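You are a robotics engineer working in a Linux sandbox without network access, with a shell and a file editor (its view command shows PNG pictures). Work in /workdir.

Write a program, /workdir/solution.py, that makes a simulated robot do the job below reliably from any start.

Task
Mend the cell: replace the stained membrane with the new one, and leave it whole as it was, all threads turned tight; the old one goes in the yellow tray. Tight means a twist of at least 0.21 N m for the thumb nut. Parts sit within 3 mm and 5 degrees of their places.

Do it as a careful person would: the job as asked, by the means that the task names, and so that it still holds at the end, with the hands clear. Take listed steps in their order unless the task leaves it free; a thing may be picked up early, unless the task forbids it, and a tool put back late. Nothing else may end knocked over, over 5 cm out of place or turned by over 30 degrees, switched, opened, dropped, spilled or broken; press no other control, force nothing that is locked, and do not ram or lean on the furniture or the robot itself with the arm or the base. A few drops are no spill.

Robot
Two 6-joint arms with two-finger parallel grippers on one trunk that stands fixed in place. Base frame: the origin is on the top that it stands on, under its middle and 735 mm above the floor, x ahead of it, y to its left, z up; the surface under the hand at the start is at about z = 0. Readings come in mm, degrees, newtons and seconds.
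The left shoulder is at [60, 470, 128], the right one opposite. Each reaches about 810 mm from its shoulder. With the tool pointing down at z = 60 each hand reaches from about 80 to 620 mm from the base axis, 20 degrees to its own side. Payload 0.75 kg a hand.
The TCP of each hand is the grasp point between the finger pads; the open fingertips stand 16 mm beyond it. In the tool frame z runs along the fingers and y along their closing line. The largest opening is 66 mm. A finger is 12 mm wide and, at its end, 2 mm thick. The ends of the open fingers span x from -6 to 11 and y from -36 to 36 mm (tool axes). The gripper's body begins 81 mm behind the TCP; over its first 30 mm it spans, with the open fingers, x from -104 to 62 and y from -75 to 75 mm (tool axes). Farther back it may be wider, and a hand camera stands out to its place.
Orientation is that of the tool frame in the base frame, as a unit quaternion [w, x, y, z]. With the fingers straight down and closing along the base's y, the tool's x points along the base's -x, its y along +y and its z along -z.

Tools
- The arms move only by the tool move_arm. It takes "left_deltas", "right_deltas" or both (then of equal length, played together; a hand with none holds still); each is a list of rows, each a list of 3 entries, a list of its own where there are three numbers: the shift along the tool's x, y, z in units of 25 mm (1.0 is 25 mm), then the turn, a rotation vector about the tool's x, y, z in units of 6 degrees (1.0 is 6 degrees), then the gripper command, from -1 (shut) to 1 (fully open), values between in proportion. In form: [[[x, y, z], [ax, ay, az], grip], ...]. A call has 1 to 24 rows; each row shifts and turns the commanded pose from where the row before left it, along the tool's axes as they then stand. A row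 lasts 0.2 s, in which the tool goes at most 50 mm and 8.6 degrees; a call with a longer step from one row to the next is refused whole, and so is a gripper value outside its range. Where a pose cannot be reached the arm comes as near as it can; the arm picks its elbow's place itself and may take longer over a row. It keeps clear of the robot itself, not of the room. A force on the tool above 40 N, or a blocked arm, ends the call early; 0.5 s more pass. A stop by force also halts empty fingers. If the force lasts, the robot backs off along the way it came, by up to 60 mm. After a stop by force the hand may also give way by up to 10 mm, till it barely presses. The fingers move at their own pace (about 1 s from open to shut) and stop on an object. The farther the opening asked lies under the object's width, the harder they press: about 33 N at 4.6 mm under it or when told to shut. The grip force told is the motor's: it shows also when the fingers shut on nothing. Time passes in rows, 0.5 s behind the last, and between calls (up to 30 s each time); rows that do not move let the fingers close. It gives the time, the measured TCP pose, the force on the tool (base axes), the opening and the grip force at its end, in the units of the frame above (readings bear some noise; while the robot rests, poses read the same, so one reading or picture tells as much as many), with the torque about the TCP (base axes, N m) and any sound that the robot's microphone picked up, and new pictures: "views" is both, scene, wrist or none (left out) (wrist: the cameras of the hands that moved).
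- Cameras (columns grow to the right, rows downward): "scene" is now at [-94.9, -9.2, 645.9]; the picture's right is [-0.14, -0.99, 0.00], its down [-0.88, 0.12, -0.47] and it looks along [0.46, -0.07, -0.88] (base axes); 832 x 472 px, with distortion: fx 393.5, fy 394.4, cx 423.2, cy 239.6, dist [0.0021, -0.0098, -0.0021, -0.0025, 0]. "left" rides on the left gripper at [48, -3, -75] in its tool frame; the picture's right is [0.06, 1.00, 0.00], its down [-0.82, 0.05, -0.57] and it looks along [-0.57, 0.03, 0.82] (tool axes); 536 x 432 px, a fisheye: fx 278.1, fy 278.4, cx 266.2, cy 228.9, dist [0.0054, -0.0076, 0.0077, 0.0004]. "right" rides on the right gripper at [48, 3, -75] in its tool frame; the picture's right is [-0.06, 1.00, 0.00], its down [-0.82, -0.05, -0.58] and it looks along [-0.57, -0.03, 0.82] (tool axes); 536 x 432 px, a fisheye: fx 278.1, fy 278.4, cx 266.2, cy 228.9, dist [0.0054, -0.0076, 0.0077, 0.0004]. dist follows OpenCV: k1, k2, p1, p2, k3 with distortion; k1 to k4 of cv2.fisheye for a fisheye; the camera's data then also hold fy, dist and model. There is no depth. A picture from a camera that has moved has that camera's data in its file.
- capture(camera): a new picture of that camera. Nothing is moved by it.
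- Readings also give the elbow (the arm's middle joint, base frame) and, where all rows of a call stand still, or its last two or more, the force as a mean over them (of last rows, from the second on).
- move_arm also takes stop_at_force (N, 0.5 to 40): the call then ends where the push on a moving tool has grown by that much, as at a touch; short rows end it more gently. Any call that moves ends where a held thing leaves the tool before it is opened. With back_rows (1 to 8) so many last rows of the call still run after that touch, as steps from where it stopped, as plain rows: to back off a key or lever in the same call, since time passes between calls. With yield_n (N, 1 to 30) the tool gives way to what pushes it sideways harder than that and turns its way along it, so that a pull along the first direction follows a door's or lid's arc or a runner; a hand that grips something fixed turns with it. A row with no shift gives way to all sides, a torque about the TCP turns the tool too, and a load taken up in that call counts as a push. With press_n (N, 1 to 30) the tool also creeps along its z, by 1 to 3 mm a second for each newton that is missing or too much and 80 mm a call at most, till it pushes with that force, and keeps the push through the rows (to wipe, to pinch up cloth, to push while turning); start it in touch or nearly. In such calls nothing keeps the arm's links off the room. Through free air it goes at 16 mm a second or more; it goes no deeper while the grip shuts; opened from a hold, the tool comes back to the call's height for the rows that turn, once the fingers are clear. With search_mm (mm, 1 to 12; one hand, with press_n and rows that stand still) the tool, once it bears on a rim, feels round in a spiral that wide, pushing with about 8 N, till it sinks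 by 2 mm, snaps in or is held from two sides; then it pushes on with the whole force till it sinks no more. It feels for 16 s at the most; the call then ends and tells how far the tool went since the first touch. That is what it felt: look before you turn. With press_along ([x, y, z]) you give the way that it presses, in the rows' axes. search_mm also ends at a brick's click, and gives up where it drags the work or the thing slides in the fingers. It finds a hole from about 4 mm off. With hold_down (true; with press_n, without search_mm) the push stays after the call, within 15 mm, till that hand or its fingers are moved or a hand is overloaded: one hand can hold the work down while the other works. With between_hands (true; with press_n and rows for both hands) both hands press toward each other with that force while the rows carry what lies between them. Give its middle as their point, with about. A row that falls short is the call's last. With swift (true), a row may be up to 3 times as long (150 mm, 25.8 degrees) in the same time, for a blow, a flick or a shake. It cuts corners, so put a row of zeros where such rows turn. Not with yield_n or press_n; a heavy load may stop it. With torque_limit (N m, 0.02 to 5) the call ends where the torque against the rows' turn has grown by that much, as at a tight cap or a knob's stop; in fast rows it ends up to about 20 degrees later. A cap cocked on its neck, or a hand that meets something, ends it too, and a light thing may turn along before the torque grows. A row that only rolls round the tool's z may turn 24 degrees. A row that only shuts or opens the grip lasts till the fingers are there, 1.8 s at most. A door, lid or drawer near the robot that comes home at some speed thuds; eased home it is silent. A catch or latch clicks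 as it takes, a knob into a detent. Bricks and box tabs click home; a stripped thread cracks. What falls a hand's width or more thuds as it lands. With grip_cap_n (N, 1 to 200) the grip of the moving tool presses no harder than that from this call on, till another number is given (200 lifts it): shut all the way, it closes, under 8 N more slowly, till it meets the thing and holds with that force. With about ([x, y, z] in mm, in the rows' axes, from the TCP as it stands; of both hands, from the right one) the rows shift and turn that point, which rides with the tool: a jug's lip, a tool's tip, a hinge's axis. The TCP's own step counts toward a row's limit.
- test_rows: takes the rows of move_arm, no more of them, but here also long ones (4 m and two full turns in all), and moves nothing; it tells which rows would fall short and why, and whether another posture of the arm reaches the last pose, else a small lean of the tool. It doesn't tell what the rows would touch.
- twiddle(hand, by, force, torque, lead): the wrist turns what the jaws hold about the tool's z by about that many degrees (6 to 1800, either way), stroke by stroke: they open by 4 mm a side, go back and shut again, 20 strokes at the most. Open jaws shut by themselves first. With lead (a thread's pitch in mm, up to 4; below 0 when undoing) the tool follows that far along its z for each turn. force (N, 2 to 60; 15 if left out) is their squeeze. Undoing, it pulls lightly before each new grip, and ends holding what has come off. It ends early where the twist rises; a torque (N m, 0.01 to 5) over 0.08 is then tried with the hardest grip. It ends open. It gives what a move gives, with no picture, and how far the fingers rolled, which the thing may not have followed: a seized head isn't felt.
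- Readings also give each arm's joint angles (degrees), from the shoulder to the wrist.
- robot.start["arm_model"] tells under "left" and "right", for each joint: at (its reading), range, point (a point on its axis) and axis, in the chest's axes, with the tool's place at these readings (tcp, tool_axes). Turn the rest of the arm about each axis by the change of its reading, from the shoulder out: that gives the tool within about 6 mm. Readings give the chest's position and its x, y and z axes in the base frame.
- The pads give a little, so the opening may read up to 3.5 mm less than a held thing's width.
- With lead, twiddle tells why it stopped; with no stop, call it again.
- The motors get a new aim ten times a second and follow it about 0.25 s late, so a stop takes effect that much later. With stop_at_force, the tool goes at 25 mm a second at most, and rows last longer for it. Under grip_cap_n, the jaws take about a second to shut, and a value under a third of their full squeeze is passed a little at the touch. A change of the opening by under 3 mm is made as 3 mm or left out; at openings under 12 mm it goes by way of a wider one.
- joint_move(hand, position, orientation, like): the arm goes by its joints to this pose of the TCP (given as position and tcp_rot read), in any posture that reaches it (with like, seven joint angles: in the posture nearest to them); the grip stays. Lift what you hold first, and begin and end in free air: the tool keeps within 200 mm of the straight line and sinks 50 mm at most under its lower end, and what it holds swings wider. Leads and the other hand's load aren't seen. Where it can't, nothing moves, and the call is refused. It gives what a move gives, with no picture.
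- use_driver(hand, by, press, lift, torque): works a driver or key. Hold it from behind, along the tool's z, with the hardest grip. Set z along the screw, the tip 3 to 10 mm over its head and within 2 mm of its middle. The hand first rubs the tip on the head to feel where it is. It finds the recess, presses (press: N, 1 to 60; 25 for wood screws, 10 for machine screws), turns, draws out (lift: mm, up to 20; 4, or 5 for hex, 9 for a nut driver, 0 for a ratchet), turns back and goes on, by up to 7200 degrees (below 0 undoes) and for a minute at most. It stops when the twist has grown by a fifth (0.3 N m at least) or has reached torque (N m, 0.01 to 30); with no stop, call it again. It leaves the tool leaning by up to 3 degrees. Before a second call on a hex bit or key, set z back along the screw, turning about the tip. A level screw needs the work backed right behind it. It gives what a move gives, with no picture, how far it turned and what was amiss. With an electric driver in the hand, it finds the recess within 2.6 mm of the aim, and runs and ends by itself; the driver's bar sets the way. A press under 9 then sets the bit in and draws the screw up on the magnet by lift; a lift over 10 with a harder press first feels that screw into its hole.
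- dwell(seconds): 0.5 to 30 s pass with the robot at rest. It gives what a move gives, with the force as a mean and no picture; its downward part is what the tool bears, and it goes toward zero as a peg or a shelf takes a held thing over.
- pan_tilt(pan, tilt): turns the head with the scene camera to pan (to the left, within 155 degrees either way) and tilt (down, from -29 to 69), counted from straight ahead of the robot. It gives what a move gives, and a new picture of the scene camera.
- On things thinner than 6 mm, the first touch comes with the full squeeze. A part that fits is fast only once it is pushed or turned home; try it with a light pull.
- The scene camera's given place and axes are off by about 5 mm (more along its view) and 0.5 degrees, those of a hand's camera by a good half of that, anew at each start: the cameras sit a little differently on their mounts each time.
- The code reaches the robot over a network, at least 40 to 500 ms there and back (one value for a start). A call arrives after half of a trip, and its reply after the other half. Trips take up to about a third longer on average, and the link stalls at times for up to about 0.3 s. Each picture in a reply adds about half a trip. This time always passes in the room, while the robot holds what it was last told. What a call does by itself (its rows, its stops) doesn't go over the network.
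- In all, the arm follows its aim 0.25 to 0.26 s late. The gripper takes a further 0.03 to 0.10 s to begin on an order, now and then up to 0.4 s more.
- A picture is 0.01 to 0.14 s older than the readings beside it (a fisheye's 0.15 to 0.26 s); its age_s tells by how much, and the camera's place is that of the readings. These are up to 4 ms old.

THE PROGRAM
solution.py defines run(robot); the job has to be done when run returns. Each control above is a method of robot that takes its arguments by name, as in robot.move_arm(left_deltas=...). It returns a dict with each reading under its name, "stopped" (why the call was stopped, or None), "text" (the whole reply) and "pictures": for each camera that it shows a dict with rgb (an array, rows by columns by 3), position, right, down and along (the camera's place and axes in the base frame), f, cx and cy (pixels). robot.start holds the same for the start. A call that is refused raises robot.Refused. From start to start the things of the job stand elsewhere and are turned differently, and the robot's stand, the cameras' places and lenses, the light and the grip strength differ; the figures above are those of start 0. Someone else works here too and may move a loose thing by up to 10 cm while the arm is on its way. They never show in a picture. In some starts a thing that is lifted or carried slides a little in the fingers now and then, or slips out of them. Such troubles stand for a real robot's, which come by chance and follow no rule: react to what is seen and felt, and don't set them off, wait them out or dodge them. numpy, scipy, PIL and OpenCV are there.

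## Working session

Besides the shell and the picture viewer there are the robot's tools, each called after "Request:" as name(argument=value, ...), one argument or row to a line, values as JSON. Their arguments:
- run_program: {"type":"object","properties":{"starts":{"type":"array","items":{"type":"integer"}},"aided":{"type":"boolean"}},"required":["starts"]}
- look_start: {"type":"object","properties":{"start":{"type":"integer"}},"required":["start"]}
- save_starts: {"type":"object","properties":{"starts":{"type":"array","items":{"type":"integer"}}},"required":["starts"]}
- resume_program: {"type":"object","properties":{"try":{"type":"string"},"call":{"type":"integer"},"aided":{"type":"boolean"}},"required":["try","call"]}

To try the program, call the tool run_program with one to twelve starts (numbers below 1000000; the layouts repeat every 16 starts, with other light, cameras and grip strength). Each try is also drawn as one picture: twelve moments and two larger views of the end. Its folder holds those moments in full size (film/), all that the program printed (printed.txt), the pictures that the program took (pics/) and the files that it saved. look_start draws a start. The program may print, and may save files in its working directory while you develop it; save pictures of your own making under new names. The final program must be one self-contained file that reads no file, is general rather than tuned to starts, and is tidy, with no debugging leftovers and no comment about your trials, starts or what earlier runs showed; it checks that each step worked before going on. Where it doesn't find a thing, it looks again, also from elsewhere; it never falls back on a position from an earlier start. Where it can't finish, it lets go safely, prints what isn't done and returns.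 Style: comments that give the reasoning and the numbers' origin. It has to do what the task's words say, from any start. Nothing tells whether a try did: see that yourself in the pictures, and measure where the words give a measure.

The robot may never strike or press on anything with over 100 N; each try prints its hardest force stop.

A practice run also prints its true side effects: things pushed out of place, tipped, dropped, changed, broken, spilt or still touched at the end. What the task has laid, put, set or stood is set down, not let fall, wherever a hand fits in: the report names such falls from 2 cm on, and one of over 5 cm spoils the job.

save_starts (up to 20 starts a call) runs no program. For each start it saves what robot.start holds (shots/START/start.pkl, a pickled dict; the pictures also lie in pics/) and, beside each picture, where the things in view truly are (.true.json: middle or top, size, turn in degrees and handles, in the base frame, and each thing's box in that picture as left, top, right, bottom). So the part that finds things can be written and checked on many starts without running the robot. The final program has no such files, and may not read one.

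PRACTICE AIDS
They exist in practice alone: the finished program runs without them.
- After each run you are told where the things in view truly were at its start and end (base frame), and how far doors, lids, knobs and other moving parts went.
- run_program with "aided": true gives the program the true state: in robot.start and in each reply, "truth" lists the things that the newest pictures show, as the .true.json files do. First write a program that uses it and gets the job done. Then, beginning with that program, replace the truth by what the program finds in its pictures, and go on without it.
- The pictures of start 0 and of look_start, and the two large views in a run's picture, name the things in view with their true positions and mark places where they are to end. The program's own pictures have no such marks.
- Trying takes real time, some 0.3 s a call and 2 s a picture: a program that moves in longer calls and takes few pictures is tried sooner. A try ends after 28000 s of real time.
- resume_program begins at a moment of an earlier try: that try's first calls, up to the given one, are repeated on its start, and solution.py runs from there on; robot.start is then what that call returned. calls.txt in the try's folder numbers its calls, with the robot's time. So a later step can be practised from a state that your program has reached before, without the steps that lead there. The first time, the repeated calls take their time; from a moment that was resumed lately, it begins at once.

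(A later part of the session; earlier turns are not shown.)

```bash
cd /workdir; cat src/00_head.py src/50_job.py
```

```text
"""Mends the cell: replaces its stained membrane with the new one.

Two thumb nuts clamp a stack of plates on two studs. The nuts come off, the four plates above the
membrane are piled up beside the cell, the stained membrane goes in the tray, and everything goes
back in reverse with the new one; last, both nuts are tightened by the wrist's torque.

Things are found by fitting their edges to the pictures. The readings are off by more than the
1 mm of play between a plate's hole and its stud, so each look at the cell also calibrates the arm.
Each step checks itself; after trouble, what has gone astray is looked for and the step begun again.
"""
from collections import namedtuple
from contextlib import suppress
from functools import partial
from itertools import product

import cv2
import numpy as np
from scipy.spatial.transform import Rotation


# ---------------------------------------------------------------- the job

CLEAR = 114         # fingertips and what they hold travel at this height, over the nuts (102)
PITCH = 1.25        # of the studs' M8 thread
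TIGHT = 0.21        # N m, as the task asks
TWIST = 0.32        # aimed at, as the reading is rough; the fingers slip on the knurl from about 0.4
TRAY_FLOOR = 4
REST_TOP = 18
SCENE_DOUBT = spread(2, 1, 0.5, 2)  # of a pose from the sweep


class Job:
    def __init__(self, robot):
        self.robot, self.cal = robot, Calibration()
        self.troubles = Trouble, robot.Refused, ValueError, cv2.error  # the last two: a picture with nothing to fit
        self.arms = [Arm(robot, side, self.cal) for side in ('left', 'right')]
        self.old = plate('stained membrane', 48, 6, (0.93, 0.83, 0.63), (88, 40))
        self.new = plate('new membrane', 48, 6, (1.05, 1.05, 1.05))
        self.covers = [plate('seal frame', 50, 6, (1.0, 0.39, 0.31), (76, 32)),
                       plate('feed spacer', 52, 7, (0.27, 0.48, 0.94), (76, 32)),
                       plate('cover block', 54, 16, (0.95, 0.92, 0.8)),
                       plate('clamp plate', 56, 8, (0.85, 0.86, 0.87))]
        self.nuts = [nut('first thumb nut', STUD_U), nut('second thumb nut', -STUD_U)]
        self.tray = tray()
        self.stack = [self.old] + self.covers   # the plates on the cell, from the bottom up
        self.screwed = list(self.nuts)          # the nuts on their studs
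        self.rest = None                        # where the new membrane's rest is
        self.table = Table()
        self.places = {}                        # spots kept free: name -> (thing, pose)
        self.scene_fix = np.eye(4)
        self.dark = None                        # the pixels that are dark in the first picture of the scene
        self.at_work, self.knows_cell = None, []
        self.astray = None                      # the thing that is not where it was last seen

    def steps(self):
        """Each can be begun again after trouble."""
        steps = [('find the cell, the tray and the new membrane', self.survey)]
        steps += [('take off the ' + n.name, partial(self.nut_off, n)) for n in self.nuts]
        pile = self.covers[::-1]
        steps += [('take off the ' + p.name, partial(self.plate_off, p, on)) for p, on in zip(pile, [None] + pile)]
        steps += [('lay the stained membrane in the tray', self.scrap)]
        steps += [('put on the ' + p.name, partial(self.plate_on, p)) for p in [self.new] + self.covers]
        steps += [('screw on the ' + n.name, partial(self.nut_on, n)) for n in self.nuts]
        steps += [('tighten the ' + n.name, partial(self.tighten, n)) for n in self.nuts]
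        steps += [('see that the stained membrane is still in the tray', self.scrap)]
        return steps + [('take the hands away', self.clear)]

    # ---- getting about

    def nearest(self, T):
        return min(self.arms, key=lambda arm: arm.distance(T))

    def arm_for(self, source, goal):
        """The arm to take up a thing that is to go to the goal: the one nearer to that, if it reaches."""
        arm = self.nearest(goal)
        return arm if arm.distance(source) < REACH else self.nearest(source)

    def above(self, arm, T):
        """The tool pose T, raised so far that the hand clears everything on the table."""
        under = TIP if arm.held is None else max(TIP, app(arm.hold, arm.held.corners())[:, 2].max())
        return shift(z=max(0, CLEAR + under - T[2, 3])) @ T

    def travel(self, arm, T, rest=3):
        """To the tool pose T, over everything on the table."""
        if self.at_work not in (None, arm):
            self.park(self.at_work)
        self.at_work = arm
        if arm.winds_up(T):
            arm.go(self.above(arm, arm.where()))
            arm.roll_to(0)
        stations = [T]
        if np.linalg.norm(T[:2, 3] - arm.where()[:2, 3]) > 25:
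            a, b = self.above(arm, arm.where()), self.above(arm, T)
            way = b[:2, 3] - a[:2, 3]
            closest = a[:2, 3] + np.clip(-a[:2, 3] @ way / (way @ way), 0, 1) * way
            stations = [a, b, T]
            if np.linalg.norm(closest) < 110:  # round the camera's mast
                stations.insert(1, pose(b[:3, :3], (130, closest[1], b[2, 3])))
        arm.go(*stations, rest=rest)
        if rest and arm.held_up(shift(z=3) @ T):
            raise Trouble('the %s hand is held up on its way down' % arm.side)

    def overhead(self, arm, T):
        """To the tool pose T for a look, but clear of the camera's mast and within reach."""
        T = shift(*T[:2, 3] * max(0, 125 / np.hypot(*T[:2, 3]) - 1)) @ T
        self.travel(arm, shift(*(T[:2, 3] - arm.shoulder[:2]) * min(0, REACH / arm.distance(T) - 1)) @ T)
        arm.mounted = arm.mounted or arm.find_mount()

    def park(self, arm):
        """To its own side, where it hides nothing from the scene camera."""
        self.at_work = arm
        self.travel(arm, flat(200, arm.sign * 330, 270, arm.sign * 110) @ DOWN, rest=0)
        self.at_work = None

    def clear(self):
        if self.at_work:
            self.park(self.at_work)

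    # ---- looking

    def scene(self):
        return View(self.robot.capture(camera='scene')['pictures']['scene'])

    def seek(self, thing, heights, least):
        """Looks for a thing all over the table, ahead and, unless it is plain to see, to both sides."""
        finds = []
        for pan in [0] if thing.round else [0, 25, -25]:
            view = View(self.robot.pan_tilt(pan=pan, tilt=69)['pictures']['scene'])
            if thing.round:  # a nut is so small that only a new dark spot can be trusted
                view.blind = self.dark
            found = spot(view, self.scene_fix @ view.T, thing, heights, (200, 0), 420, SCENE_DOUBT)
            finds.append(self.best(thing, found))
            if finds[-1][0] > 1.5 * least:
                break
        if pan:
            self.robot.pan_tilt(pan=0, tilt=69)
        score, T, z = max(finds, key=lambda f: f[0])
        if score < least:
            raise Trouble('the %s is not to be seen' % thing.name)
        thing.T = levelled(turned_like(T, thing.T) if thing.round else T, z)

    def best(self, thing, found):
        """The first of these finds that is neither the camera's mast nor another thing of much the same colour."""
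        alike = [t for t in self.lying() + self.screwed
                 if t is not thing and t.T is not None and thing.likeness(t.colour) > 0.1]
        near = [25, 25, 20] if thing.round else [15, 15, 8]  # plates may lie on one another
        for score, T, z in found:
            top = app(T, [0, 0, thing.height])
            if np.hypot(*top[:2]) > 65 and not any((np.abs(app(t.T, [0, 0, t.height]) - top) < near).all()
                                                   for t in alike):
                return score, T, z
        return 0, None, 0

    def survey(self):
        for arm in self.arms:
            self.park(arm)
        self.scene_fix, cell = np.eye(4), whole_cell(self.stack)
        self.seek(cell, [0], 0.25)
        self.find_tray()
        self.seek(self.new, [REST_TOP], 0.2)
        self.rest = levelled(self.new.T, 0)
        view = self.scene()
        self.dark = cv2.dilate(np.uint8(self.nuts[0].likeness(view.img, view) > 0.3), np.ones((7, 7))) > 0
        if not self.knows_cell:
            self.cal.x[-3:] = cell.T[0, 3], cell.T[1, 3], yaw_of(cell.T)
        links = self.links()
        for arm in self.arms:
            if any(arm is self.nearest(self.stud(n)) for n in self.nuts):
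                self.learn_cell(arm)
        # The scene camera is off by up to 15 mm, but much alike for all things.
        self.scene_fix = shift(*(self.cal.cell() - cell.T)[:3, 3])
        self.tray.T, self.new.T, self.rest = (self.scene_fix @ T for T in (self.tray.T, self.new.T, self.rest))
        for n in self.nuts:
            n.T = self.stud(n) @ shift(z=self.height())
        self.table.update(view, self.scene_fix @ view.T, self.low_things() + self.high_things(), links)
        self.plan_places()

    def stud(self, nut):
        return self.cal.cell() @ shift(nut.u)

    def height(self):
        return SEAT + sum(p.height for p in self.stack)

    def look_at_cell(self, arm, view, doubt=np.zeros(6)):
        return arm.look(view, cell_shape(self.stack, [n.u for n in self.screwed]), self.cal.cell, doubt)

    def learn_cell(self, arm):
        """Looks at the cell from several sides, which tells its place and this arm's errors."""
        arm.set_jaws(66)
        views = (40, 0, 185, 0), (70, 0, 135, 0), (40, 40, 135, 30), (40, -30, 150, -30), (15, 0, 135, 0)
        good = 0
        for u, v, z, yaw in 2 * views:
            self.travel(arm, arm.facing(self.cal.cell()) @ flat(u, arm.sign * v, z, arm.sign * yaw) @ DOWN)
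            arm.mounted = arm.mounted or arm.find_mount()
            good += self.look_at_cell(arm, arm.picture()) is not None
            if good >= 5 and arm.mounted:
                self.knows_cell.append(arm)
                return
        raise Trouble('the %s hand does not make out the cell' % arm.side)

    def lying(self):
        away = self.stack + self.screwed + [arm.held for arm in self.arms] + [self.astray]
        return [t for t in [self.tray, self.old, self.new] + self.covers + self.nuts if t not in away]

    def fixtures(self, stack_top):
        """The corners of the rest, the cell without its studs, and the foot of the camera's mast."""
        cell = [app(self.cal.cell(), block(length, width, 0, top))
                for length, width, top in ((160, 69, 29), (206, 24, 6), (LENGTH, 56, stack_top))]
        return cell + [app(self.rest, block(110, 70, 0, REST_TOP)), octagon(106, 20)]

    def low_things(self, but=None):
        """The corners of what the gripper's body passes over; it stays 98 mm above the table."""
        return self.fixtures(85) + [app(t.T, t.corners()) for t in self.lying() if t is not but]

    def high_things(self):
        """The studs with their nuts, and the mast."""
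        return [app(self.cal.cell(), block(LENGTH, 2 * NUT_R, 0, 102)), block(60, 60, 0, 102)]

    def links(self):
        return [P for arm in self.arms for P in arm.links()]

    def relief(self, but):
        solids = self.fixtures(self.height()) + [octagon(66, 300)]  # the mast, and what the arm keeps off it
        solids += [app(self.stud(n), octagon(30, 102) if n in self.screwed else octagon(12, STUD_TOP))
                   for n in self.nuts]
        solids += [app(t.T, t.corners()) for t in self.lying() if t not in (but, self.tray)]
        solids += [app(self.tray.T, P) for s in (-1, 1) for P in
                   (block(6, 110, 0, 28) + [92 * s, 0, 0], block(190, 6, 0, 28) + [0, 52 * s, 0])]
        return self.table.relief(solids + [app(self.tray.T, block(190, 110, 0, TRAY_FLOOR))])

    def free_spot(self, thing, arms, near, leaning=False):
        kept = [app(T, P) for other, T in self.places.values() if other is not thing for P in Table.needs(other, 14)]
        return self.table.room(thing, arms, near, self.low_things(thing), self.high_things(), kept, leaning)

    def plan_places(self):
        """Keeps spots free: one that both arms reach, one for the pile and one for each nut.

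        The first lies right before the cell, so that a plate that slips there is not wedged in by the pile.
        """
        cell, self.places = self.cal.cell(), {}
        wanted = [('between', self.new, self.arms, cell), ('pile', self.covers[-1], [self.nearest(cell)], cell)]
        wanted += [(n.name, n, [self.nearest(self.stud(n))], self.stud(n)) for n in self.nuts]
        for name, thing, arms, near in wanted:
            T = self.free_spot(thing, arms, near)
            if T is not None:
                self.places[name] = thing, T

    def look_at_table(self):
        view = self.scene()
        self.table.update(view, self.scene_fix @ view.T, self.low_things() + self.high_things(), self.links())

    def room(self, name, thing, arms):
        """The spot kept under this name if it is still free, else the nearest that is."""
        self.look_at_table()
        T = self.free_spot(thing, arms, self.places.pop(name, (thing, self.cal.cell()))[1])
        if T is None:
            raise Trouble('there is no room for the ' + thing.name)
        self.places[name] = thing, T
        return T

    def tops(self, thing, T, margin=0):
        """The heights of what the thing could lie on at T, or within the margin of it."""
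        cell = self.cal.cell()
        tops = [(self.tray.T, 170, 90, TRAY_FLOOR), (self.rest, 110, 70, REST_TOP),
                (cell, 160, 69, self.height()), (cell, 0, 0, STUD_TOP)]
        tops += [(t.T, t.length, t.width, t.T[2, 3] + t.height) for t in self.lying()
                 if t not in (thing, self.tray) and t.flat]
        least = max([0] + [z for S, length, width, z in tops if over(S, T, length, width) and not margin])
        return {least} | {z for S, _, _, z in tops if z > least and over(S, T, 170 + 2 * margin, 90 + 2 * margin)}

    def lay(self, thing, T):
        """Takes in that a thing is at T; flat on the table or on a known thing, if it is that near."""
        z = min(self.tops(thing, T), key=lambda z: abs(z - T[2, 3]))
        thing.flat = abs(z - T[2, 3]) < 5 and tilt_of(T) < 4
        thing.T = levelled(T, z) if thing.flat else T

    def find(self, arm, thing, view):
        """Finds a thing that should lie flat about under the hand camera, or on the table near by."""
        found = spot(view, arm.eye(), thing, {thing.T[2, 3], 0}, thing.T[:2, 3], 130, spread(3, 3, 2, 3))
        score, T, _ = self.best(thing, found)
        if score < 0.25:
            return False
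        z = min(self.tops(thing, T) | {thing.T[2, 3]}, key=lambda z: abs(z - T[2, 3]))
        if thing.round:  # it stays turned as suits the hand
            T = turned_like(T, thing.T)
        T = arm.look(view, thing.shape, levelled(T, z), spread(10, 0.3, 0.3, 5), near=T)
        if T is not None:
            thing.T = levelled(T, z)
        return T is not None

    def look_again(self, arm, thing, view):
< truncated lines 292-660 >
...stud' % thing.name)
        self.screwed.append(thing)
        arm.held, thing.T = None, self.stud(thing) @ shift(z=self.height())
        self.run_down(arm, thing, free=4)  # it takes some six turns in all

    def tighten(self, thing):
        arm = self.nearest(self.stud(thing))
        if thing not in self.screwed:
            self.nut_on(thing)
        if self.onto_nut(arm, thing) > self.height() + 3:
            self.unscrew(arm, thing)
            raise Trouble('the %s stuck on its way down' % thing.name)
        # The wrist's own friction shows in the torque, so that is felt first, with the fingers open.
        arm.roll(-30)
        friction = []
        for _ in range(4):
            arm.roll(3, rest=2)
            friction.append(arm.moment[2])
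        arm.jaws(0)
        twists = [0, 0]
        while len(twists) < 25 and min(twists[-2:]) < TWIST:  # it grows by 0.02 N m a degree
            arm.roll(2, rest=2)
            twists.append(arm.moment[2] - np.mean(friction))
        if np.mean(twists[-2:]) < 1.25 * TIGHT:
            self.run_down(arm, thing)
            raise Trouble('the %s took a twist of only %.2f N m' % (thing.name, max(twists)))
        arm.jaws(40)
        arm.go(self.above(arm, arm.where()), step=10)

    # ---- after trouble

    def raise_hand(self):
        """Brings the hand up. What has slipped out of it, or does not come along, is then astray."""
        arm = self.at_work
        if arm is None:
            return
        if arm.held:
            arm.jaws(0)
            here, thing = arm.where(), arm.held
            thing.T = arm.held_pose()
            if arm.grips(thing):
                arm.go(self.above(arm, here), step=8, rest=2)
                if arm.held_pose()[2, 3] > STUD_TOP + 5:
                    return
                arm.go(here, step=8)
            self.astray, arm.held = thing, None
        if arm.opening > 3:
            arm.jaws(min(66, arm.opening + 12))
        arm.go(self.above(arm, arm.where()), step=8, rest=2)

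    def glance(self, arm, thing, T):
        """Whether the thing, fallen in any way, is to be seen with the hand at the level pose T."""
        self.overhead(arm, T @ DOWN)
        view, centre = arm.picture(), thing.T[:2, 3]
        if not thing.round:
            score, T, _ = self.best(thing, spot(view, arm.eye(), thing, [0, 20, 40, 65, 90], centre, 130,
                                                spread(5, 9, 10, 5)))
            if score > 0.35:
                self.lay(thing, T)
            return score > 0.35
        found = [how_it_lies(view, arm.eye(), thing, T) for z in self.tops(thing, thing.T, 130)
                 for T in sweep(view, arm.eye(), thing, z, centre, 130, 4) if z in self.tops(thing, T)]
        # A nut scores about 20, other dark things up to 10, but the ribs of the membrane's rest up to 19.
        found = [(score * (0.6 if T[2, 3] == REST_TOP else 1), T, tip) for score, T, tip in found]
        score, T, tip = self.best(thing, sorted(found, key=lambda f: -f[0]))
        if score > 12:
            thing.T, thing.tip = T if tip % 180 else turned_like(T, thing.T), tip
        return score > 12

    def scan(self, thing, arm=None):
        """Looks for a thing with a hand's camera, from several sides."""
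        arm = arm or self.nearest(thing.T)
        if arm.held:
            return False
        arm.set_jaws(66)
        near = arm.facing(levelled(thing.T, 0))
        for u, v in ((30, 0), (50, 60), (50, -60)):
            if self.glance(arm, thing, near @ shift(u, v, 150)):
                # How a nut lies is sure only where no finger hides a part of it.
                if not thing.round or self.glance(arm, thing, pose(near[:3, :3], thing.T[:3, 3]) @ shift(25, 0, 130)):
                    return True
        return False

    def locate(self, thing, arm=None):
        with suppress(Trouble):  # where it was last seen may be out of reach
            if self.scan(thing, arm):
                return
        self.clear()
        self.seek(thing, [0, 20, 40], 0.15)
        if not self.scan(thing) and not any(arm.held for arm in self.arms):
            raise Trouble('the %s is not to be found' % thing.name)

    def cramped(self, arm, thing):
        """Whether a thing has to be moved before the hand has room for it, and rests on the table for that."""
        foot = min(app(thing.T, thing.corners()), key=lambda P: P[2])
        if foot[2] > 6 or over(self.tray.T, shift(*foot), 186, 106):
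            return False
        if any(t is thing and np.hypot(*gap(T, thing.T)[:2]) < 8 for t, T in self.places.values()):
            return False
        return thing.misses > 1 or self.ranked_grips(arm, thing)[0][0] > 0

    def way_out(self, thing):
        """For a nut right beside the cell or the mast, the way straight out from that; else zero."""
        cell, radius = self.cal.cell(), np.hypot(*thing.T[:2, 3])
        if thing.round and radius < 110:
            return thing.T[:2, 3] / radius
        return np.sign((inv(cell) @ thing.T)[1, 3]) * cell[:2, 1] * (thing.round and over(cell, thing.T, 180, 136))

    def drag_goal(self, arm, thing):
        """The cost, in mm of way, and the pose of the nearest place where this hand would have room for the thing."""
        relief, start = self.relief(thing), levelled(thing.T, 0)
        ways = grid(*[np.arange(-180, 181, 4)] * 2, 0)
        length, distance = (np.hypot(*P.T[:2]) for P in (ways, ways + start[:3, 3] - arm.shoulder))
        fine = (length > 10) & (ways[:, 0] + start[0, 3] > 50) & (distance > 215) & (distance < REACH - 15)
        ways, length = ways[fine], length[fine]
        sole = grid(*(np.linspace(-size / 2, size / 2, size // 12 + 1) for size in (thing.length, thing.width)), 1)
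        goals = [(500, None)]  # a dearer way leads through something large
        for extra in (0,) if thing.any_side else (0, 20, -20, 40, -40):
            passed = [app(start @ turn('z', k * extra), sole) + k * ways[:, None] for k in np.linspace(0.1, 1, 10)]
            # To push a nut along makes a plate's way about five times as dear.
            cost = length * (1 + 40 * np.mean([(self.table.depth(relief, P) > 0).mean(1) for P in passed], 0))
            T = start @ turn('z', extra)
            needs = np.array([np.vstack([app(T, sole), app(G, hand_points(opening))])
                              for G, opening in self.grips(arm, thing, T)])
            for air, price in ((10, abs(extra)), (4, abs(extra) + 40)):  # a drag ends some 5 mm off
                grown = cv2.dilate(relief, cv2.getStructuringElement(cv2.MORPH_ELLIPSE, (air + 1,) * 2))
                for k in np.argsort(cost):
                    if cost[k] + price > goals[-1][0]:
                        break
                    if self.table.depth(grown, needs + ways[k]).max(1).min() < 0:
                        goals.append((cost[k] + price, shift(*ways[k]) @ T))
        return goals[-1]

    def press_pose(self, arm, thing, move, opening):
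        """The tool pose with the fingertips on the thing's top from which the hand can best make the move, or None."""
        relief, hand, found = self.relief(thing), hand_points(opening), []
        top = 2 * NUT_R - 3 if thing.tip % 180 else thing.height
        solid = [0] * (thing.window is None) + [STUD_U, -STUD_U] * (not thing.round)
        for u, yaw, lean in product(solid, (0, 90, -90), (0, 25, -25)):
            G = flat(*app(thing.T, [u, 0, top]), yaw_of(arm.facing(thing.T)) + yaw)
            G = G @ turn('y', lean) @ shift(-TIP_X, 0, TIP) @ DOWN
            path = [G] + arm.between(G, move @ G, 8)
            depth = max(self.table.depth(relief, app(T, hand)).max() for T in path)
            # Both tips should bear alike, and near its shoulder the arm is too stiff to press lightly.
            cost = 100 * abs(G[:3, 1] @ thing.T[:3, 2]) + max(0, 280 - min(map(arm.distance, path)))
            if depth < 3:
                found.append((cost + 20 * max(depth, 0) + abs(lean) + abs(u) / 5 + abs(yaw) / 9, G))
        return next((G for _, G in sorted(found, key=lambda f: f[0])
                     if not arm.winds_up(move @ G) and arm.reaches(self.above(arm, G), G, move @ G)), None)

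    def drag(self, arm, thing):
        """Draws the thing free with the fingertips pressed on its top. Tells whether there was a way."""
        arms = [a for a in self.arms if a is arm or a in self.knows_cell and a.distance(thing.T) < REACH]
        if len(arms) > 1:  # the other arm takes over if it has a much freer way
            arm = min(arms, key=lambda a: self.drag_goal(a, thing)[0] + 100 * (a is not arm))
        if arm is not self.at_work:
            self.locate(thing, arm)
        T, opening = self.drag_goal(arm, thing)[1], 14 if thing.round else 20
        if T is None:
            return False
        move = T @ inv(levelled(thing.T, 0))
        if thing.any_side:  # the fingers then spread along what is in the way
            thing.T = heading(thing.T, T[:2, 3])
        G = self.press_pose(arm, thing, move, opening)
        if G is None:
            return False
        arm.set_jaws(opening)
        self.travel(arm, shift(z=18) @ G)
        arm.settle(shift(z=8) @ G, across=2, along=2, tries=3)
        if np.abs(arm.error(shift(z=8) @ G)[:3]).max() > 5:
            raise Trouble('the fingers do not get down onto the ' + thing.name)
        press = shift(z=-np.clip(arm.distance(G) / 80, 3, 6))  # about 6 N
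        arm.go(press @ G, step=4, rest=3)
        G = press @ shift(z=-arm.error(G)[2]) @ G  # from where they touch
        arm.go(G, move @ G, step=4, rest=3)
        arm.go(shift(*np.clip(arm.error(move @ G)[:2], -10, 10)) @ move @ G, step=4, rest=3)  # the loaded arm trails
        arm.go(shift(z=30) @ arm.where(), step=8)
        thing.T, thing.misses = T, 0
        if not thing.flat:  # it may have slid off its support on the way, or not at all
            self.locate(thing, arm)
        return True

    def turn_over(self, arm, thing, S):
        """Takes a fallen nut and sets it down at S, leaning along its x, which turns the nut towards upright.

        The gripper's body lets the hand lean by 45 degrees with its camera low, and by 35 the other way.
        A nut that is upside down falls back unless it gets both, so it is first brought to S as it is.
        So is one that stands upright beside something tall.
        """
        lean, turned = 0, 45
        if thing.tip == 0:
            lean, turned, thing.T = -20, 0, heading(thing.T, thing.T[:2, 3] - self.way_out(thing))
        elif thing.tip == 180 and np.hypot(*gap(S, thing.T)[:2]) < 12:
            lean, turned, thing.T = 35, 80, turned_like(thing.T, S)
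        elif thing.tip == 180:
            turned, thing.T = 0, arm.facing(thing.T) @ turn('z', 180)
        N = thing.T @ tipped(thing.tip)
        G = pose(thing.T[:3, :3], app(N, [0, 0, NUT_MIDDLE])) @ turn('y', lean) @ turn('z', 180)
        G = G @ shift(-TIP_X, 0, TIP - 2.5) @ DOWN
        arm.set_jaws(50)
        self.travel(arm, G @ shift(z=-45))
        seen = arm.look(arm.picture(), thing.shape, N, spread(3, 3, 3, 3))
        if seen is None:
            raise Trouble('the %s has rolled on' % thing.name)
        N, G = (shift(*(seen - N)[:2, 3]) @ T for T in (N, G))
        arm.go(G @ shift(z=-3), step=8)
        arm.settle(G, across=2.0, along=1.2, tries=4)
        arm.jaws(0)
        if not arm.grips(thing):
            raise Trouble('the fingers have missed the ' + thing.name)
        grip = inv(N) @ arm.where()
        # If it does not get down there, it goes back.
        for T, tip in ((S @ turn('z', 180), thing.tip - turned), (thing.T, thing.tip)):
            thing.T, P = T, T @ tipped(tip) @ grip
            arm.go(self.above(arm, arm.where()), step=10)
            self.travel(arm, shift(z=20) @ P)
            arm.settle(shift(z=6) @ P, across=3, along=2, tries=3)
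            arm.shake_to(shift(z=-2) @ P)
            if arm.error(P)[2] > -6:
                break
        arm.jaws(50)
        arm.go(P @ shift(z=-50), step=10)

    def set_upright(self, thing):
        arm, thing.misses = self.nearest(thing.T), 0
        for aside in (-65, 65):  # leaning straight towards the shoulder would stretch the wrist out
            near = heading(levelled(thing.T, 0), arm.shoulder[:2]) @ turn('z', aside * arm.sign)
            S = self.free_spot(thing, [arm], near, leaning=True)
            if S is not None:
                break
        else:
            raise Trouble('there is no room to turn the %s over' % thing.name)
        for _ in range(7):  # from upside down it takes four rounds
            cramped = thing.tip and np.hypot(*gap(S, thing.T)[:2]) > 25 and self.cramped(arm, thing)
            if not (cramped and self.drag(arm, thing)):
                self.turn_over(arm, thing, S)
            self.locate(thing)
            if not thing.tip:
                return
        raise Trouble('the %s does not come to lie upright' % thing.name)

    def trace(self, thing):
        """Finds a thing that has slipped or been moved, and takes in whether it is on the cell."""
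        if thing in self.screwed:
            self.screwed.remove(thing)
        self.locate(thing)
        if thing.tip:
            self.set_upright(thing)
        x, y, z = app(inv(self.cal.cell()), thing.T[:3, 3])
        if thing.round and np.hypot(x - thing.u, y) < 4 and self.height() - 5 < z < STUD_TOP + 3:
            self.screwed.append(thing)
        elif not thing.round and np.hypot(x, y) < 4 and thing.flat and abs(z - self.height()) < 1:
            self.stack.append(thing)

    def recover(self):
        self.raise_hand()
        if self.astray:
            self.trace(self.astray)
            self.astray = None
            self.find_tray()  # whatever moved the one may have moved others
            self.look_at_table()

    def set_down(self):
        """Puts what the hand still holds on a free spot."""
        arm = self.at_work
        T = self.free_spot(arm.held, [arm], levelled(arm.held_pose(), 0)) if arm and arm.held else None
        if T is not None:
            self.travel(arm, arm.placing(shift(z=20) @ arm.facing(T)))
            arm.go(arm.placing(arm.facing(T)), step=4, rest=3)
            self.release(arm, T)

    def give_up(self):
        for action in (self.raise_hand, self.set_down, self.raise_hand, self.clear):
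            with suppress(*self.troubles):
                action()


def run(robot):
    job = Job(robot)
    steps = job.steps()
    for k, (what, step) in enumerate(steps):
        for attempt in range(8):
            try:
                if attempt:
                    job.recover()
                step()
                break
            except job.troubles as trouble:
                print('Trouble while trying to %s: %s.' % (what, trouble))
        else:
            job.give_up()
            print('Not done: %s.' % '; '.join(what for what, _ in steps[k:]))
            return
    print('The cell is mended.')
```

```bash
cd /workdir; sed -n 270,645p src/50_job.py
```

```text
    def look_again(self, arm, thing, view):
        """Whether the thing still lies where it did; takes its place more exactly."""
        T = arm.look(view, thing.shape, thing.T, spread(2.5, 0.3, 0.3, 2) if thing.flat else spread(3, 3, 4, 3))
        if T is None or thing.match(view, inv(arm.eye()) @ T) < 0.3:
            return False
        if thing.flat:
            thing.T = levelled(T, thing.T[2, 3])
        else:
            self.lay(thing, T)
        return True

    def seen_at(self, arm, thing, T, doubt):
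        """The thing's pose if it is to be seen at about T, else None."""
        view = self.picture(arm)
        seen = arm.look(view, thing.shape, T, doubt)
        return seen if seen is not None and thing.match(view, inv(arm.eye()) @ seen) > 0.3 else None

    def picture(self, arm):
        return self.measure(arm) if arm.held else arm.picture()

    def measure(self, arm):
        """Takes the pose of the held thing in the fingers. Returns the picture with the thing masked out."""
        view, thing = arm.picture(), arm.held
        for scale in (1, 4):
            # The jaws fix it across them, so it can only shift along x and z and turn about y.
            doubt = np.r_[1.5 * scale, 0.7, 1.2 * scale, np.radians([1, 1.5 * scale, 0.7])]
            found = fit(view, thing.shape, inv(arm.camera()) @ arm.hold, np.diag(doubt ** 2))
            if found.quality > 0.4 and thing.match(view, found.C) > 0.3:
                arm.hold = arm.camera() @ found.C
                view.blind |= thing.hides(view, found.C)
                return view
        raise Trouble('the %s is not to be seen in the fingers' % thing.name)

    # ---- taking and putting

    def grip_pose(self, arm, thing, T):
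        if thing.round:
            return arm.facing(T) @ shift(z=NUT_HEAD + TIP) @ DOWN
        # The tips stay above whatever the plate lies on, also on the low side of one that leans.
        least = 2.5 if thing in self.covers else 1.5  # in the pile, each lies on one that is 2 mm wider
        return arm.facing(T) @ shift(GRIP_U, 0, max(least, thing.height - 10, 7 * abs(T[2, 1])) + TIP) @ DOWN

    def shut_on(self, arm, thing, G, regrips=2):
        """Grips the thing at the tool pose G, from just above that."""
        arm.go(G @ shift(z=-3), step=8)
        arm.settle(G, across=2.0, along=0.7, tries=7)
        if np.abs(arm.error(G)[:3]).max() > (2.5 if thing.flat else 5):
            raise Trouble('the fingers do not get down beside the ' + thing.name)
        opening = arm.opening
        arm.jaws(0)
        if arm.opening > thing.squeezed + 0.35 and regrips:  # they have caught the plate below as well
            arm.jaws(opening)
            return self.shut_on(arm, thing, shift(z=1) @ G, regrips - 1)
        if not arm.grips(thing):
            raise Trouble('the fingers have missed the ' + thing.name)
        arm.held, arm.hold = thing, inv(G) @ turned_like(thing.T, G)
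        arm.hold[[0, 2], 3] = (inv(arm.where()) @ thing.T)[[0, 2], 3]

    def hover(self, arm, thing):
        """Finds the thing with the hand's camera, from above where it was."""
        G = shift(z=70) @ self.grip_pose(arm, thing, thing.T)
        if arm.held:  # from the side, or the load would hide it
            G = min((G @ shift(-25, v) for v in (-90, 90)), key=lambda T: abs(T[0, 3] - 230))
        else:
            arm.set_jaws(min(thing.width + 14, 66))
        self.overhead(arm, self.above(arm, G))
        find = self.find if thing.flat else self.look_again
        if not find(arm, thing, self.picture(arm)):
            self.astray = thing
            raise Trouble('the %s is not where it was' % thing.name)

    def grips(self, arm, thing, T):
        """Ways to take a thing that lies at T, the usual one first: the tool's pose and the opening."""
        if thing.round:
            turns = (0, 30, -30, 60, -60, 90) if thing.any_side else (0,)
            poses = [self.grip_pose(arm, thing, T @ turn('z', degrees)) for degrees in turns]
        else:
            poses = [self.grip_pose(arm, thing, T) @ shift(u) for u in (0, 12, -12, 24, -24)]
        return [(G, min(66, thing.width + 2 * air)) for air in (7, 4) for G in poses]

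    def ranked_grips(self, arm, thing):
        """The grips, each led by how many mm (up to 15) the hand would be in something else; the freest first."""
        relief, grips = self.relief(thing), self.grips(arm, thing, thing.T)
        depths = [self.table.depth(relief, app(G, hand_points(opening))).max() for G, opening in grips]
        return sorted(zip(np.clip(np.round(depths), 0, 15), grips), key=lambda ranked: ranked[0])

    def take_from_table(self, arm, thing):
        before = thing.T
        self.hover(arm, thing)
        if thing.round and np.hypot(*gap(before, thing.T)[:2]) > 10:
            self.astray = thing
            raise Trouble('the %s has been moved, and may have fallen over' % thing.name)
        for _ in range(3):
            if not self.cramped(arm, thing):
                break
            if self.way_out(thing).any():  # under a leaning hand, a drag would tip the nut
                self.set_upright(thing)
            elif self.drag(arm, thing):
                arm = self.at_work
            self.hover(arm, thing)
        G, opening = self.ranked_grips(arm, thing)[thing.misses % 3][1]
        grip = inv(thing.T) @ G
        arm.set_jaws(opening)
        # Until it is in the fingers, this counts as a miss; after a second one it is looked for anew.
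        self.astray, thing.misses = thing if thing.misses else None, thing.misses + 1
        for above in (50, 20):
            self.travel(arm, thing.T @ grip @ shift(z=-above))
            if not self.look_again(arm, thing, arm.picture()):
                raise Trouble('the %s has been moved' % thing.name)
        self.shut_on(arm, thing, thing.T @ grip)
        self.astray, thing.misses = None, 0
        arm.go(shift(z=35) @ arm.where(), step=10, rest=2)

    def take_from_cell(self, arm, thing):
        arm.set_jaws(thing.width + 14)
        for u, z in ((60, 135), (GRIP_U + 10, 125)):
            self.travel(arm, arm.facing(self.cal.cell()) @ shift(u, 0, z) @ DOWN)
            seen = self.look_at_cell(arm, arm.picture())
        if seen is None:
            raise Trouble('the cell does not look as it should')
        thing.T, thing.flat = self.cal.cell() @ shift(z=self.height() - thing.height), True
        G = self.grip_pose(arm, thing, thing.T)
        arm.settle(G @ shift(z=-16), across=2, along=3, tries=2)  # the open fingers have as little as 5 mm a side
        self.shut_on(arm, thing, G)
        thing.squeezed = arm.opening
        self.stack.remove(thing)
        arm.go(shift(z=CLEAR - thing.T[2, 3]) @ G, step=6, rest=2)

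    def fetch(self, thing, goal=None):
        """Returns an arm that holds the thing and reaches the goal."""
        arm = next((arm for arm in self.arms if arm.held is thing), None)
        if arm is None:
            if thing in self.screwed:
                take, source = self.unscrew, self.stud(thing)
            elif thing in self.stack:
                take, source = self.take_from_cell, self.cal.cell()
            else:
                take, source = self.take_from_table, thing.T
            arm = self.arm_for(source, source if goal is None else goal)
            if arm not in self.knows_cell and arm.distance(self.cal.cell()) < REACH:
                self.learn_cell(arm)
            take(arm, thing)
            arm = self.at_work
            self.measure(arm)
        if goal is not None and arm is not self.nearest(goal) and (thing.round or arm.distance(goal) >= REACH):
            self.put(arm, self.room('between', thing, self.arms))
            return self.fetch(thing, goal)
        return arm

    def lower(self, arm, T):
        """Lowers the held thing until it rests at about T. A hard push would make it slide."""
        for beyond in (1, 3.5, 6):
            arm.shake_to(arm.placing(shift(z=-beyond) @ T))
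            if arm.held_pose()[2, 3] < T[2, 3] + 0.7 + 0.65 * beyond:  # the height may be read 3 mm off
                return
        raise Trouble('the %s does not come to rest at its place' % arm.held.name)

    def release(self, arm, T):
        thing = arm.held
        thing.T, thing.flat = levelled(arm.held_pose(), T[2, 3]), True
        # The arm's push is taken back first, or the fingers would sink as they open.
        arm.play(arm.between(arm.command, arm.aim(arm.where()), 10))
        arm.jaws(thing.width + 10)
        arm.held = None

    def put(self, arm, T):
        """Sets the held thing down at T."""
        thing, T = arm.held, arm.facing(T)
        self.travel(arm, arm.placing(shift(z=35) @ T))
        self.measure(arm)
        arm.go(arm.placing(shift(z=9) @ T), step=8)
        arm.settle(arm.placing(shift(z=6) @ T), across=2, along=2, tries=3)
        self.lower(arm, T)
        self.release(arm, T)
        arm.go(shift(z=40) @ arm.where(), step=10, rest=3)
        if not self.look_again(arm, thing, arm.picture()):
            raise Trouble('the %s does not lie as it was put' % thing.name)

    # ---- the plates

    def plate_off(self, thing, below):
        """The plates are piled up, so that they come to hand in the order in which they go back."""
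        arm = self.fetch(thing)
        if below and arm.distance(below.T) < REACH + 20:
            self.hover(arm, below)
            self.put(arm, below.T @ shift(z=below.height))
        else:
            self.put(arm, self.room('pile', thing, [arm]))

    def find_tray(self):
        self.clear()
        self.seek(self.tray, [0], 0.22)

    def in_tray(self):
        place = app(inv(self.tray.T), self.old.T[:3, 3]) if self.old in self.lying() else np.inf
        return self.old.flat and (np.abs(place) < [70, 45, 14]).all()

    def scrap(self):
        if self.in_tray():
            self.find_tray()
            self.hover(self.nearest(self.old.T), self.old)
        if self.in_tray():
            return
        arm = self.fetch(self.old, self.tray.T)
        self.travel(arm, arm.placing(arm.facing(self.tray.T) @ shift(z=CLEAR)))
        # The scene camera sees in under the hand whether the tray is still there.
        view = self.scene()
        score, T, _ = spot(view, self.scene_fix @ view.T, self.tray, [0], self.tray.T[:2, 3], 130, SCENE_DOUBT)[0]
        if score < 0.2 or np.hypot(*gap(self.tray.T, T)[:2]) > 10 or abs(T[:3, 0] @ self.tray.T[:3, 1]) > 0.15:
            self.find_tray()
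        # From just above the rim, the hand's camera sees that on both sides of the load.
        self.travel(arm, arm.placing(arm.facing(self.tray.T) @ shift(z=self.tray.height + 14)))
        T = self.seen_at(arm, self.tray, self.tray.T, spread(10, 2, 1, 4))
        if T is not None:
            self.tray.T = levelled(T, 0)
        self.put(arm, self.tray.T @ shift(z=TRAY_FLOOR))

    def plate_on(self, thing):
        if thing in self.stack:
            return
        arm = self.fetch(thing, self.cal.cell())
        self.slide_home(arm, self.onto_studs(arm))

    def sight_studs(self, arm):
        """Measures the held thing and, past it or through its hole, the cell. Returns the cell's pose."""
        # The load bends the arm a little further than the filter knows.
        seen = self.look_at_cell(arm, self.measure(arm), spread(0.6, 0.3, 0, 0))
        return self.cal.cell() if seen is None else levelled(seen, 0)

    def shake_down(self, arm, place, z, tries):
        """Shakes the held thing down its studs to the height z, never pushing far beyond where it is.

        Where it sticks, it is tried ever farther aside. Returns the place at which it sank, or None.
        """
        stuck = 0
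        while arm.held_pose()[2, 3] > z + 2:
            if stuck == tries:
                return None
            before = arm.held_pose()[2, 3]
            # Steps of the golden angle fill a disc evenly, here about 1.5 mm apart.
            aside = place @ shift(*app(turn('z', 137.5 * stuck), [0.85 * np.sqrt(max(0, stuck - 1)), 0, 0]))
            T = arm.placing(aside @ shift(z=max(z - 3, before - 7)))
            arm.shake_to(T, 1.4 + 0.4 * min(stuck, 3))
            arm.correct(arm.error(T) * [0.5, 0.5, 0, 0.5, 0.5, 0.5])
            place, stuck = (aside, 0) if arm.held_pose()[2, 3] < before - 1.5 else (place, stuck + 1)
        return place

    def onto_studs(self, arm):
        cell = arm.facing(self.cal.cell())
        self.travel(arm, arm.placing(cell @ shift(z=CLEAR)))
        self.measure(arm)
        for tries in (4, 8, 14):
            arm.settle(arm.placing(cell @ shift(z=STUD_TOP + 7)), across=1.5, along=2, tries=3)
            cell = arm.facing(self.sight_studs(arm))
            arm.settle(arm.placing(cell @ shift(z=STUD_TOP + 4)), across=0.8, along=2, tries=4)
            place = self.shake_down(arm, cell, STUD_TOP - 7, tries)
            if place is not None:
                return place
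            arm.go(arm.placing(cell @ shift(z=STUD_TOP + 9)), step=6, rest=2)
            self.measure(arm)
        raise Trouble('the %s does not go onto the studs' % arm.held.name)

    def slide_home(self, arm, cell):
        thing, T = arm.held, cell @ shift(z=self.height())
        # A plate that rubs on a stud catches on the ledge where the thread ends.
        if self.shake_down(arm, cell, LEDGE - 5, 8) is None:
            raise Trouble('the %s sticks on the studs' % thing.name)
        if arm.held_pose()[2, 3] > T[2, 3] + 6:
            arm.go(arm.placing(shift(z=4) @ T), step=4)
        self.lower(arm, T)
        self.release(arm, T)
        arm.go(cell @ shift(GRIP_U, 0, CLEAR + TIP) @ DOWN, step=10, rest=3)
        if self.seen_at(arm, thing, T, spread(0.8, 0.4, 0.3, 0.6)) is None:
            self.astray = thing
            raise Trouble('the %s does not lie on the cell as it should' % thing.name)
        self.stack.append(thing)

    # ---- the nuts

    def onto_nut(self, arm, thing):
        """Brings the open fingers round the nut on its stud. Returns how high the nut's foot is."""
        arm.set_jaws(42)
        T = self.stud(thing) @ shift(z=self.height() + 3)
        self.travel(arm, shift(z=26) @ self.grip_pose(arm, thing, T))
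        T = self.seen_at(arm, thing, T, spread(0.5, 3, 0, 0))
        if T is None:
            self.astray = thing
            raise Trouble('the %s is not to be seen on its stud' % thing.name)
        thing.T = levelled(T, max(T[2, 3], self.height()))
        G = self.grip_pose(arm, thing, shift(z=0.5) @ thing.T)
        arm.go(shift(z=4) @ G, step=8)
        arm.settle(G, across=1.0, along=1.5)
        return thing.T[2, 3]

    def unscrew(self, arm, thing):
        self.onto_nut(arm, thing)
        home = arm.roll_at()
        for stroke in range(12):  # it takes some six turns
            arm.roll_to(ROLL)
            arm.jaws(0)
            if not arm.grips(thing):
                raise Trouble('the fingers have missed the ' + thing.name)
            low = arm.where()[2, 3]
            # Told to rise by 16 mm, the soft arm pulls with some 10 N; only a free nut lets it.
            arm.rise(16)
            arm.roll(-2 * ROLL)
            if arm.where()[2, 3] > low + 6:
                break
            arm.rise(-16 + PITCH * 2 * ROLL / 360)
            arm.jaws(40)
        else:
            raise Trouble('the %s does not come off' % thing.name)
        self.screwed.remove(thing)
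        arm.held, arm.hold = thing, inv(shift(z=NUT_HEAD + TIP - 0.5) @ DOWN)
        arm.rise(12)
        arm.roll_to(home)

    def nut_off(self, thing):
        arm = self.fetch(thing)
        self.put(arm, self.room(thing.name, thing, [arm]))

    def grip_anew(self, arm, thing):
        """Takes the fingers back round the nut for the next clockwise stroke."""
        arm.jaws(40)
        arm.roll_to(-ROLL)
        arm.jaws(0)
        if not arm.grips(thing):
            raise Trouble('the fingers have missed the ' + thing.name)

    def start_thread(self, arm):
        """Sets the held nut on its stud and gives it a turn. Tells whether the thread has taken."""
        thing = arm.held
        # From here the stud shows just beside the nut.
        self.travel(arm, arm.placing(arm.facing(self.stud(thing)) @ shift(-22, 0, CLEAR)))
        stud = arm.facing(self.sight_studs(arm) @ shift(thing.u))
        arm.go(arm.placing(stud @ shift(z=STUD_TOP + 10)))
        arm.settle(arm.placing(stud @ shift(z=STUD_TOP + 4)), across=0.7, along=2, tries=5)
        stud = self.shake_down(arm, stud, STUD_TOP - 4, 10)  # it sinks by 3 mm before the thread begins
        if stud is None:
            arm.rise(20)
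            return False
        arm.shake_to(arm.placing(stud @ shift(z=STUD_TOP - 5)))
        arm.roll_to(ROLL, step=14, rise=-1, torque_limit=0.1)
        self.grip_anew(arm, thing)
        arm.roll(2 * ROLL, step=14, rise=-2 * PITCH, torque_limit=0.1)
        if arm.rise(20) > 5:
            return False
        arm.rise(-19)
        return True

    def run_down(self, arm, thing, free=0):
        """Turns the nut until it meets the clamp plate; for so many strokes it is known to run free."""
        for stroke in range(9):
            self.grip_anew(arm, thing)
            # The stop comes a moment late, and fingers that slip on the knurl for long roll off it.
            step = 14 if stroke < free else 7
            if arm.roll(2 * ROLL, step=step, rise=-PITCH * 2 * ROLL / 360, torque_limit=0.06):
                arm.jaws(40)
                arm.go(self.above(arm, arm.where()), step=10)
                return
        raise Trouble('the %s does not come down' % thing.name)

    def nut_on(self, thing):
        if thing in self.screwed:
            arm = self.nearest(self.stud(thing))
            self.onto_nut(arm, thing)
            return self.run_down(arm, thing)
        arm = self.fetch(thing, self.stud(thing))
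        if not any(self.start_thread(arm) for _ in range(3)):
            raise Trouble('the %s does not take on its stud' % thing.name)
        self.screwed.append(thing)
        arm.held, thing.T = None, self.stud(thing) @ shift(z=self.height())
        self.run_down(arm, thing, free=4)  # it takes some six turns in all

    def tighten(self, thing):
```

```bash
cd /workdir; grep -n -B25 -A12 "missed the new membrane" runs/053_start1085/log.txt | cut -c1-220; echo ------; grep -n -B22 -A6 "missed the new membrane" runs/051_start1044/log.txt | cut -c1-220
```

```text
225-[315 689]   jaws 60 -> 59.7 0.0 at [111.8  47.1  40.7] F [0.6 3.  6.2] Mz 0.2
226-[317 691]   look thing OK q 0.86 n 122 chi 2 [0.2 0.2 0.5] [ 0.1 -0.3 -0.2] [115.3  45.5  23.4]
227-[317 691] STEP 7 lay the stained membrane in the tray
228-[320 699]   look cell OK q 0.77 n 228 chi 2 [ 0.2 -0.1  0.2] [-0.   0.1 -0.1] [311.7 -16.3   0.2]
229-[322 702]   look cell OK q 0.73 n 225 chi 6 [-0.3 -0.6 -0.1] [-0.1 -0.  -0.1] [312.1 -16.8  -0.1]
230-[323 706]   settle True 1 err [ 0.3  1.3 -0.2] [ 0.2 -0.2  0.1] trim [-1.2 -2.5  0.3] [ 0.6  0.5 -0.1]
231-[329 723]   settle True 5 err [-0.1  0.8 -0. ] [ 0.1 -0.1  0. ] trim [-0.3 -1.3  4.5] [ 1.1  0.1 -0.1]
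232-[330 724]   jaws 0 -> 46.8 32.7 at [311.8 -20.1  59.3] F [ 0.1  0.  -0.1] Mz -0.05
233-[332 728]   measure stained membrane OK q 0.85 m 0.00 [0.4 0.1 0.9] [-0.7 -0.4 -0. ] at [312.6 -14.9 116.4] true [311.0, -13.0] z115.0 yaw -90.0 tilt 0
234-[334 732]   spot yellow tray 0.26 (0.20) [ 228.8 -247.8   -0.4] yaw 87.0 z 0 true [230.0, -250.0] z0.0 yaw -90.0 tilt 0
235-[336 735]   measure stained membrane OK q 0.84 m 0.00 [-0.   0.1 -0.4] [0.5 0.4 0. ] at [ 231.1 -248.5   44.9] true [231.0, -246.0] z42.0 yaw -90.0 tilt 1
236-[336 735]   look thing OK q 0.90 n 37 chi 2 [-2.6  0.8 -2.1] [0.6 0.4 0.1] [ 230.8 -248.8   -1.8]
237-[338 737]   measure stained membrane OK q 0.83 m 0.00 [-0.  0. -0.] [ 0.1 -0.  -0. ] at [ 230.2 -248.2   43.4] true [230.0, -246.0] z40.0 yaw -90.0 tilt 1
238-[341 746]   settle True 2 err [ 0.8  1.1 -1.2] [ 0.2 -0.1  0.1] trim [-1.5 -2.5 -2.1] [ 0.2  0.5 -0.3]
239-[343 752]   lower 2 [-1.9  1.   1.6] [ 0.3  0.4 -0.3] F [-1.2 -1.9  8.7]
240-[345 754]   jaws 58 -> 57.9 0.0 at [ 231.3 -250.8   22.7] F [ 0.4  1.6 -3.1] Mz -0.03
241-[347 756]   look thing OK q 0.88 n 128 chi 7 [-0.6 -3.4  1.6] [ 0.   0.2 -0.3] [ 228.4 -246.8    4.5]
242-[347 756] STEP 8 put on the new membrane
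243-[350 763]   spot new membrane 0.69 (0.00) [294.8 264.5  19.8] yaw 100.2 z 18 true [295.0, 264.0] z18.0 yaw -80.0 tilt 0
244-[350 763]   look thing OK q 0.84 n 88 chi 5 [ 0.  -0.   1.4] [-0. -0. -0.] [294.4 264.5  18.7]
245-[350 763]   grips [(0, 3, 62), (0, 15, 62), (0, -9, 62)]
246-[352 768]   look thing OK q 0.76 n 88 chi 5 [-0.3  0.1  1.1] [-0.  -0.1 -0.1] [294.2 264.2  18.7]
247-[354 770]   look thing OK q 0.73 n 86 chi 4 [ 0.2 -0.   0.8] [-0.  -0.3  0.1] [294.1 264.4  18.6]
248-[358 781]   settle True 3 err [ 0.2 -0.1  0.6] [-0.1 -0.1  0. ] trim [-0.7  2.4 -2.3] [ 0.2 -0.1  0.1]
249-[359 787]   jaws 0 -> 15.0 32.6 at [294.2 266.5  37.9] F [0.5 0.5 6.5] Mz -0.04
250:[359 787] PRINT Trouble while trying to put on the new membrane: the fingers have missed the new membrane.
251-[359 787] RECOVER after 
252-[360 788]   jaws 27.0 -> 27.0 0.1 at [294.2 265.3  37.3] F [ 0.6 -1.3  2.7] Mz 0.07
253-[363 794]   spot new membrane 0.66 (0.00) [314.6 263.6   2.3] yaw 101.6 z 0 true [315.0, 264.0] z0.0 yaw -79.0 tilt 8
254-[363 794]   look thing OK q 0.42 n 88 chi 0 [ 1.5 -0.7  0.1] [-0.   0.1  0.2] [315.  265.3  18.1]
255-[363 794]   grips [(0, 3, 62), (0, 15, 62), (0, -9, 62)]
256-[365 799]   look thing OK q 0.45 n 96 chi 1 [-1.8 -1.2 -0.2] [-0.   0.1  0.1] [316.3 263.9  17.8]
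257-[365 799] PRINT Trouble while trying to put on the new membrane: the new membrane has been moved.
258-[365 799] RECOVER after 
259-[366 801]   jaws 66 -> 66.0 0.1 at [309.8 282.2  80.5] F [ 1.7 -2.6  2.9] Mz 0.03
260-[369 805]   spot new membrane 0.72 (0.28) [313.3 263.1   3.2] yaw 101.7 z 0 true [315.0, 264.0] z0.0 yaw -79.0 tilt 8
261-[369 805]   lay new membrane [313.3 263.1   3.2] yaw 102 tilt 8 flat False 3.2 true [315.0, 264.0] z0.0 yaw -79.0 tilt 8
262-[371 817]   spot yellow tray 0.54 (0.23) [ 228.  -245.2   -0.1] yaw 89.6 z 0 true [227.0, -249.0] z0.0 yaw -90.0 tilt 0
------
264-[373 879]   grips [(0, 3, 62), (0, 15, 62), (0, -9, 62)]
265-[375 884]   look thing OK q 0.86 n 128 chi 10 [0.7 0.6 1.8] [-0.1 -0.2  0. ] [129.  -11.2   1. ]
266-[377 886]   look thing OK q 0.86 n 128 chi 4 [0.1 0.5 1.1] [-0.1  0.1 -0.1] [128.4 -11.4   0.6]
267-[379 891]   settle True 1 err [-0.   0.6 -0.7] [ 0.2  0.3 -0.2] trim [-2.6  0.8  1.3] [ 0.3  0.2 -0.1]
268-[380 893]   jaws 0 -> 46.9 32.7 at [129.  -14.8  17.7] F [-0.5  1.1  0.2] Mz 0.03
269-[382 895]   measure stained membrane OK q 0.90 m 0.00 [-0.1 -0.   1.2] [-0.7 -0.5 -0.1] at [130.3 -11.6  36.9] true [135.0, -9.0] z35.0 yaw -90.0 tilt 0
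270-[384 899]   spot yellow tray 0.36 (0.00) [ 222.7 -200.9   -0. ] yaw 87.2 z 0 true [230.0, -200.0] z0.0 yaw -90.0 tilt 0
271-[386 902]   measure stained membrane OK q 0.86 m 0.00 [-0.   0.1 -0.3] [-0.2  0.6  0. ] at [ 222.5 -204.4   40.6] true [228.0, -202.0] z42.0 yaw -90.0 tilt 1
272-[386 902]   look thing OK q 0.90 n 38 chi 10 [ 0.1  2.1 -6.4] [1.  0.6 0.1] [ 224.4 -200.4   -5.8]
273-[388 905]   measure stained membrane OK q 0.86 m 0.00 [-0.  0. -0.] [ 0.2 -0.1 -0. ] at [ 224.5 -198.    42.8] true [230.0, -195.0] z43.0 yaw -90.0 tilt 1
274-[392 916]   settle True 3 err [0.5 1.2 0.1] [ 0.1  0.  -0.1] trim [-2.5  0.6 -1. ] [ 0.1  0.2 -0.3]
275-[393 920]   lower 1 [ 0.5 -1.  -0.5] [-0.1  0.  -0. ] F [-0.6  0.6 -1.7]
276-[395 922]   jaws 58 -> 57.8 0.1 at [ 222.8 -204.7   20.5] F [ 1.1  1.6 -2.1] Mz -0.02
277-[397 924]   look thing OK q 0.89 n 128 chi 10 [-0.3  0.8 -2.2] [-0.1 -0.2 -0.1] [ 224.4 -200.2    3.3]
278-[397 924] STEP 8 put on the new membrane
279-[400 930]   spot new membrane 0.72 (0.00) [215.9 318.   17.2] yaw 72.4 z 18 true [223.0, 318.0] z18.0 yaw -108.0 tilt 0
280-[400 930]   look thing OK q 0.86 n 88 chi 0 [ 0.  -0.  -0.5] [ 0.  -0.1  0. ] [216.3 317.7  17.9]
281-[400 930]   grips [(0, 3, 62), (0, 15, 62), (0, -9, 62)]
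282-[402 935]   look thing OK q 0.81 n 88 chi 1 [ 0.3 -0.7 -0.2] [ 0.  -0.2 -0.1] [217.  317.7  17.9]
283-[404 937]   look thing OK q 0.78 n 88 chi 1 [-0.4 -0.4  0.2] [-0.  -0.2  0.1] [217.3 317.2  18.1]
284-[408 949]   settle True 3 err [-1.2 -1.  -0.1] [-0.1 -0.  -0.2] trim [-1.9  0.9  0.1] [ 0.2 -0.1  2.2]
285-[409 950]   jaws 0 -> 51.5 32.9 at [219.2 321.   35.2] F [2.  0.8 0.3] Mz 0.01
286:[409 950] PRINT Trouble while trying to put on the new membrane: the fingers have missed the new membrane.
287-[409 950] RECOVER after 
288-[410 952]   jaws 63.5 -> 63.4 0.0 at [218.4 320.2  34.9] F [ 1.6 -1.  -2.2] Mz 0.02
289-[413 957]   spot new membrane 0.74 (0.00) [209.9 310.7  17. ] yaw 57.6 z 18 true [217.0, 310.0] z18.0 yaw -123.0 tilt 0
290-[413 957]   look thing OK q 0.88 n 88 chi 1 [ 0.1  0.1 -0.4] [ 0.  -0.1  0. ] [210.1 310.6  17.8]
291-[413 957]   grips [(0, 3, 62), (0, 15, 62), (0, -9, 62)]
292-[415 962]   look thing OK q 0.86 n 88 chi 0 [ 0.  -0.5 -0.2] [-0.  -0.1  0.2] [210.5 310.3  17.8]
```

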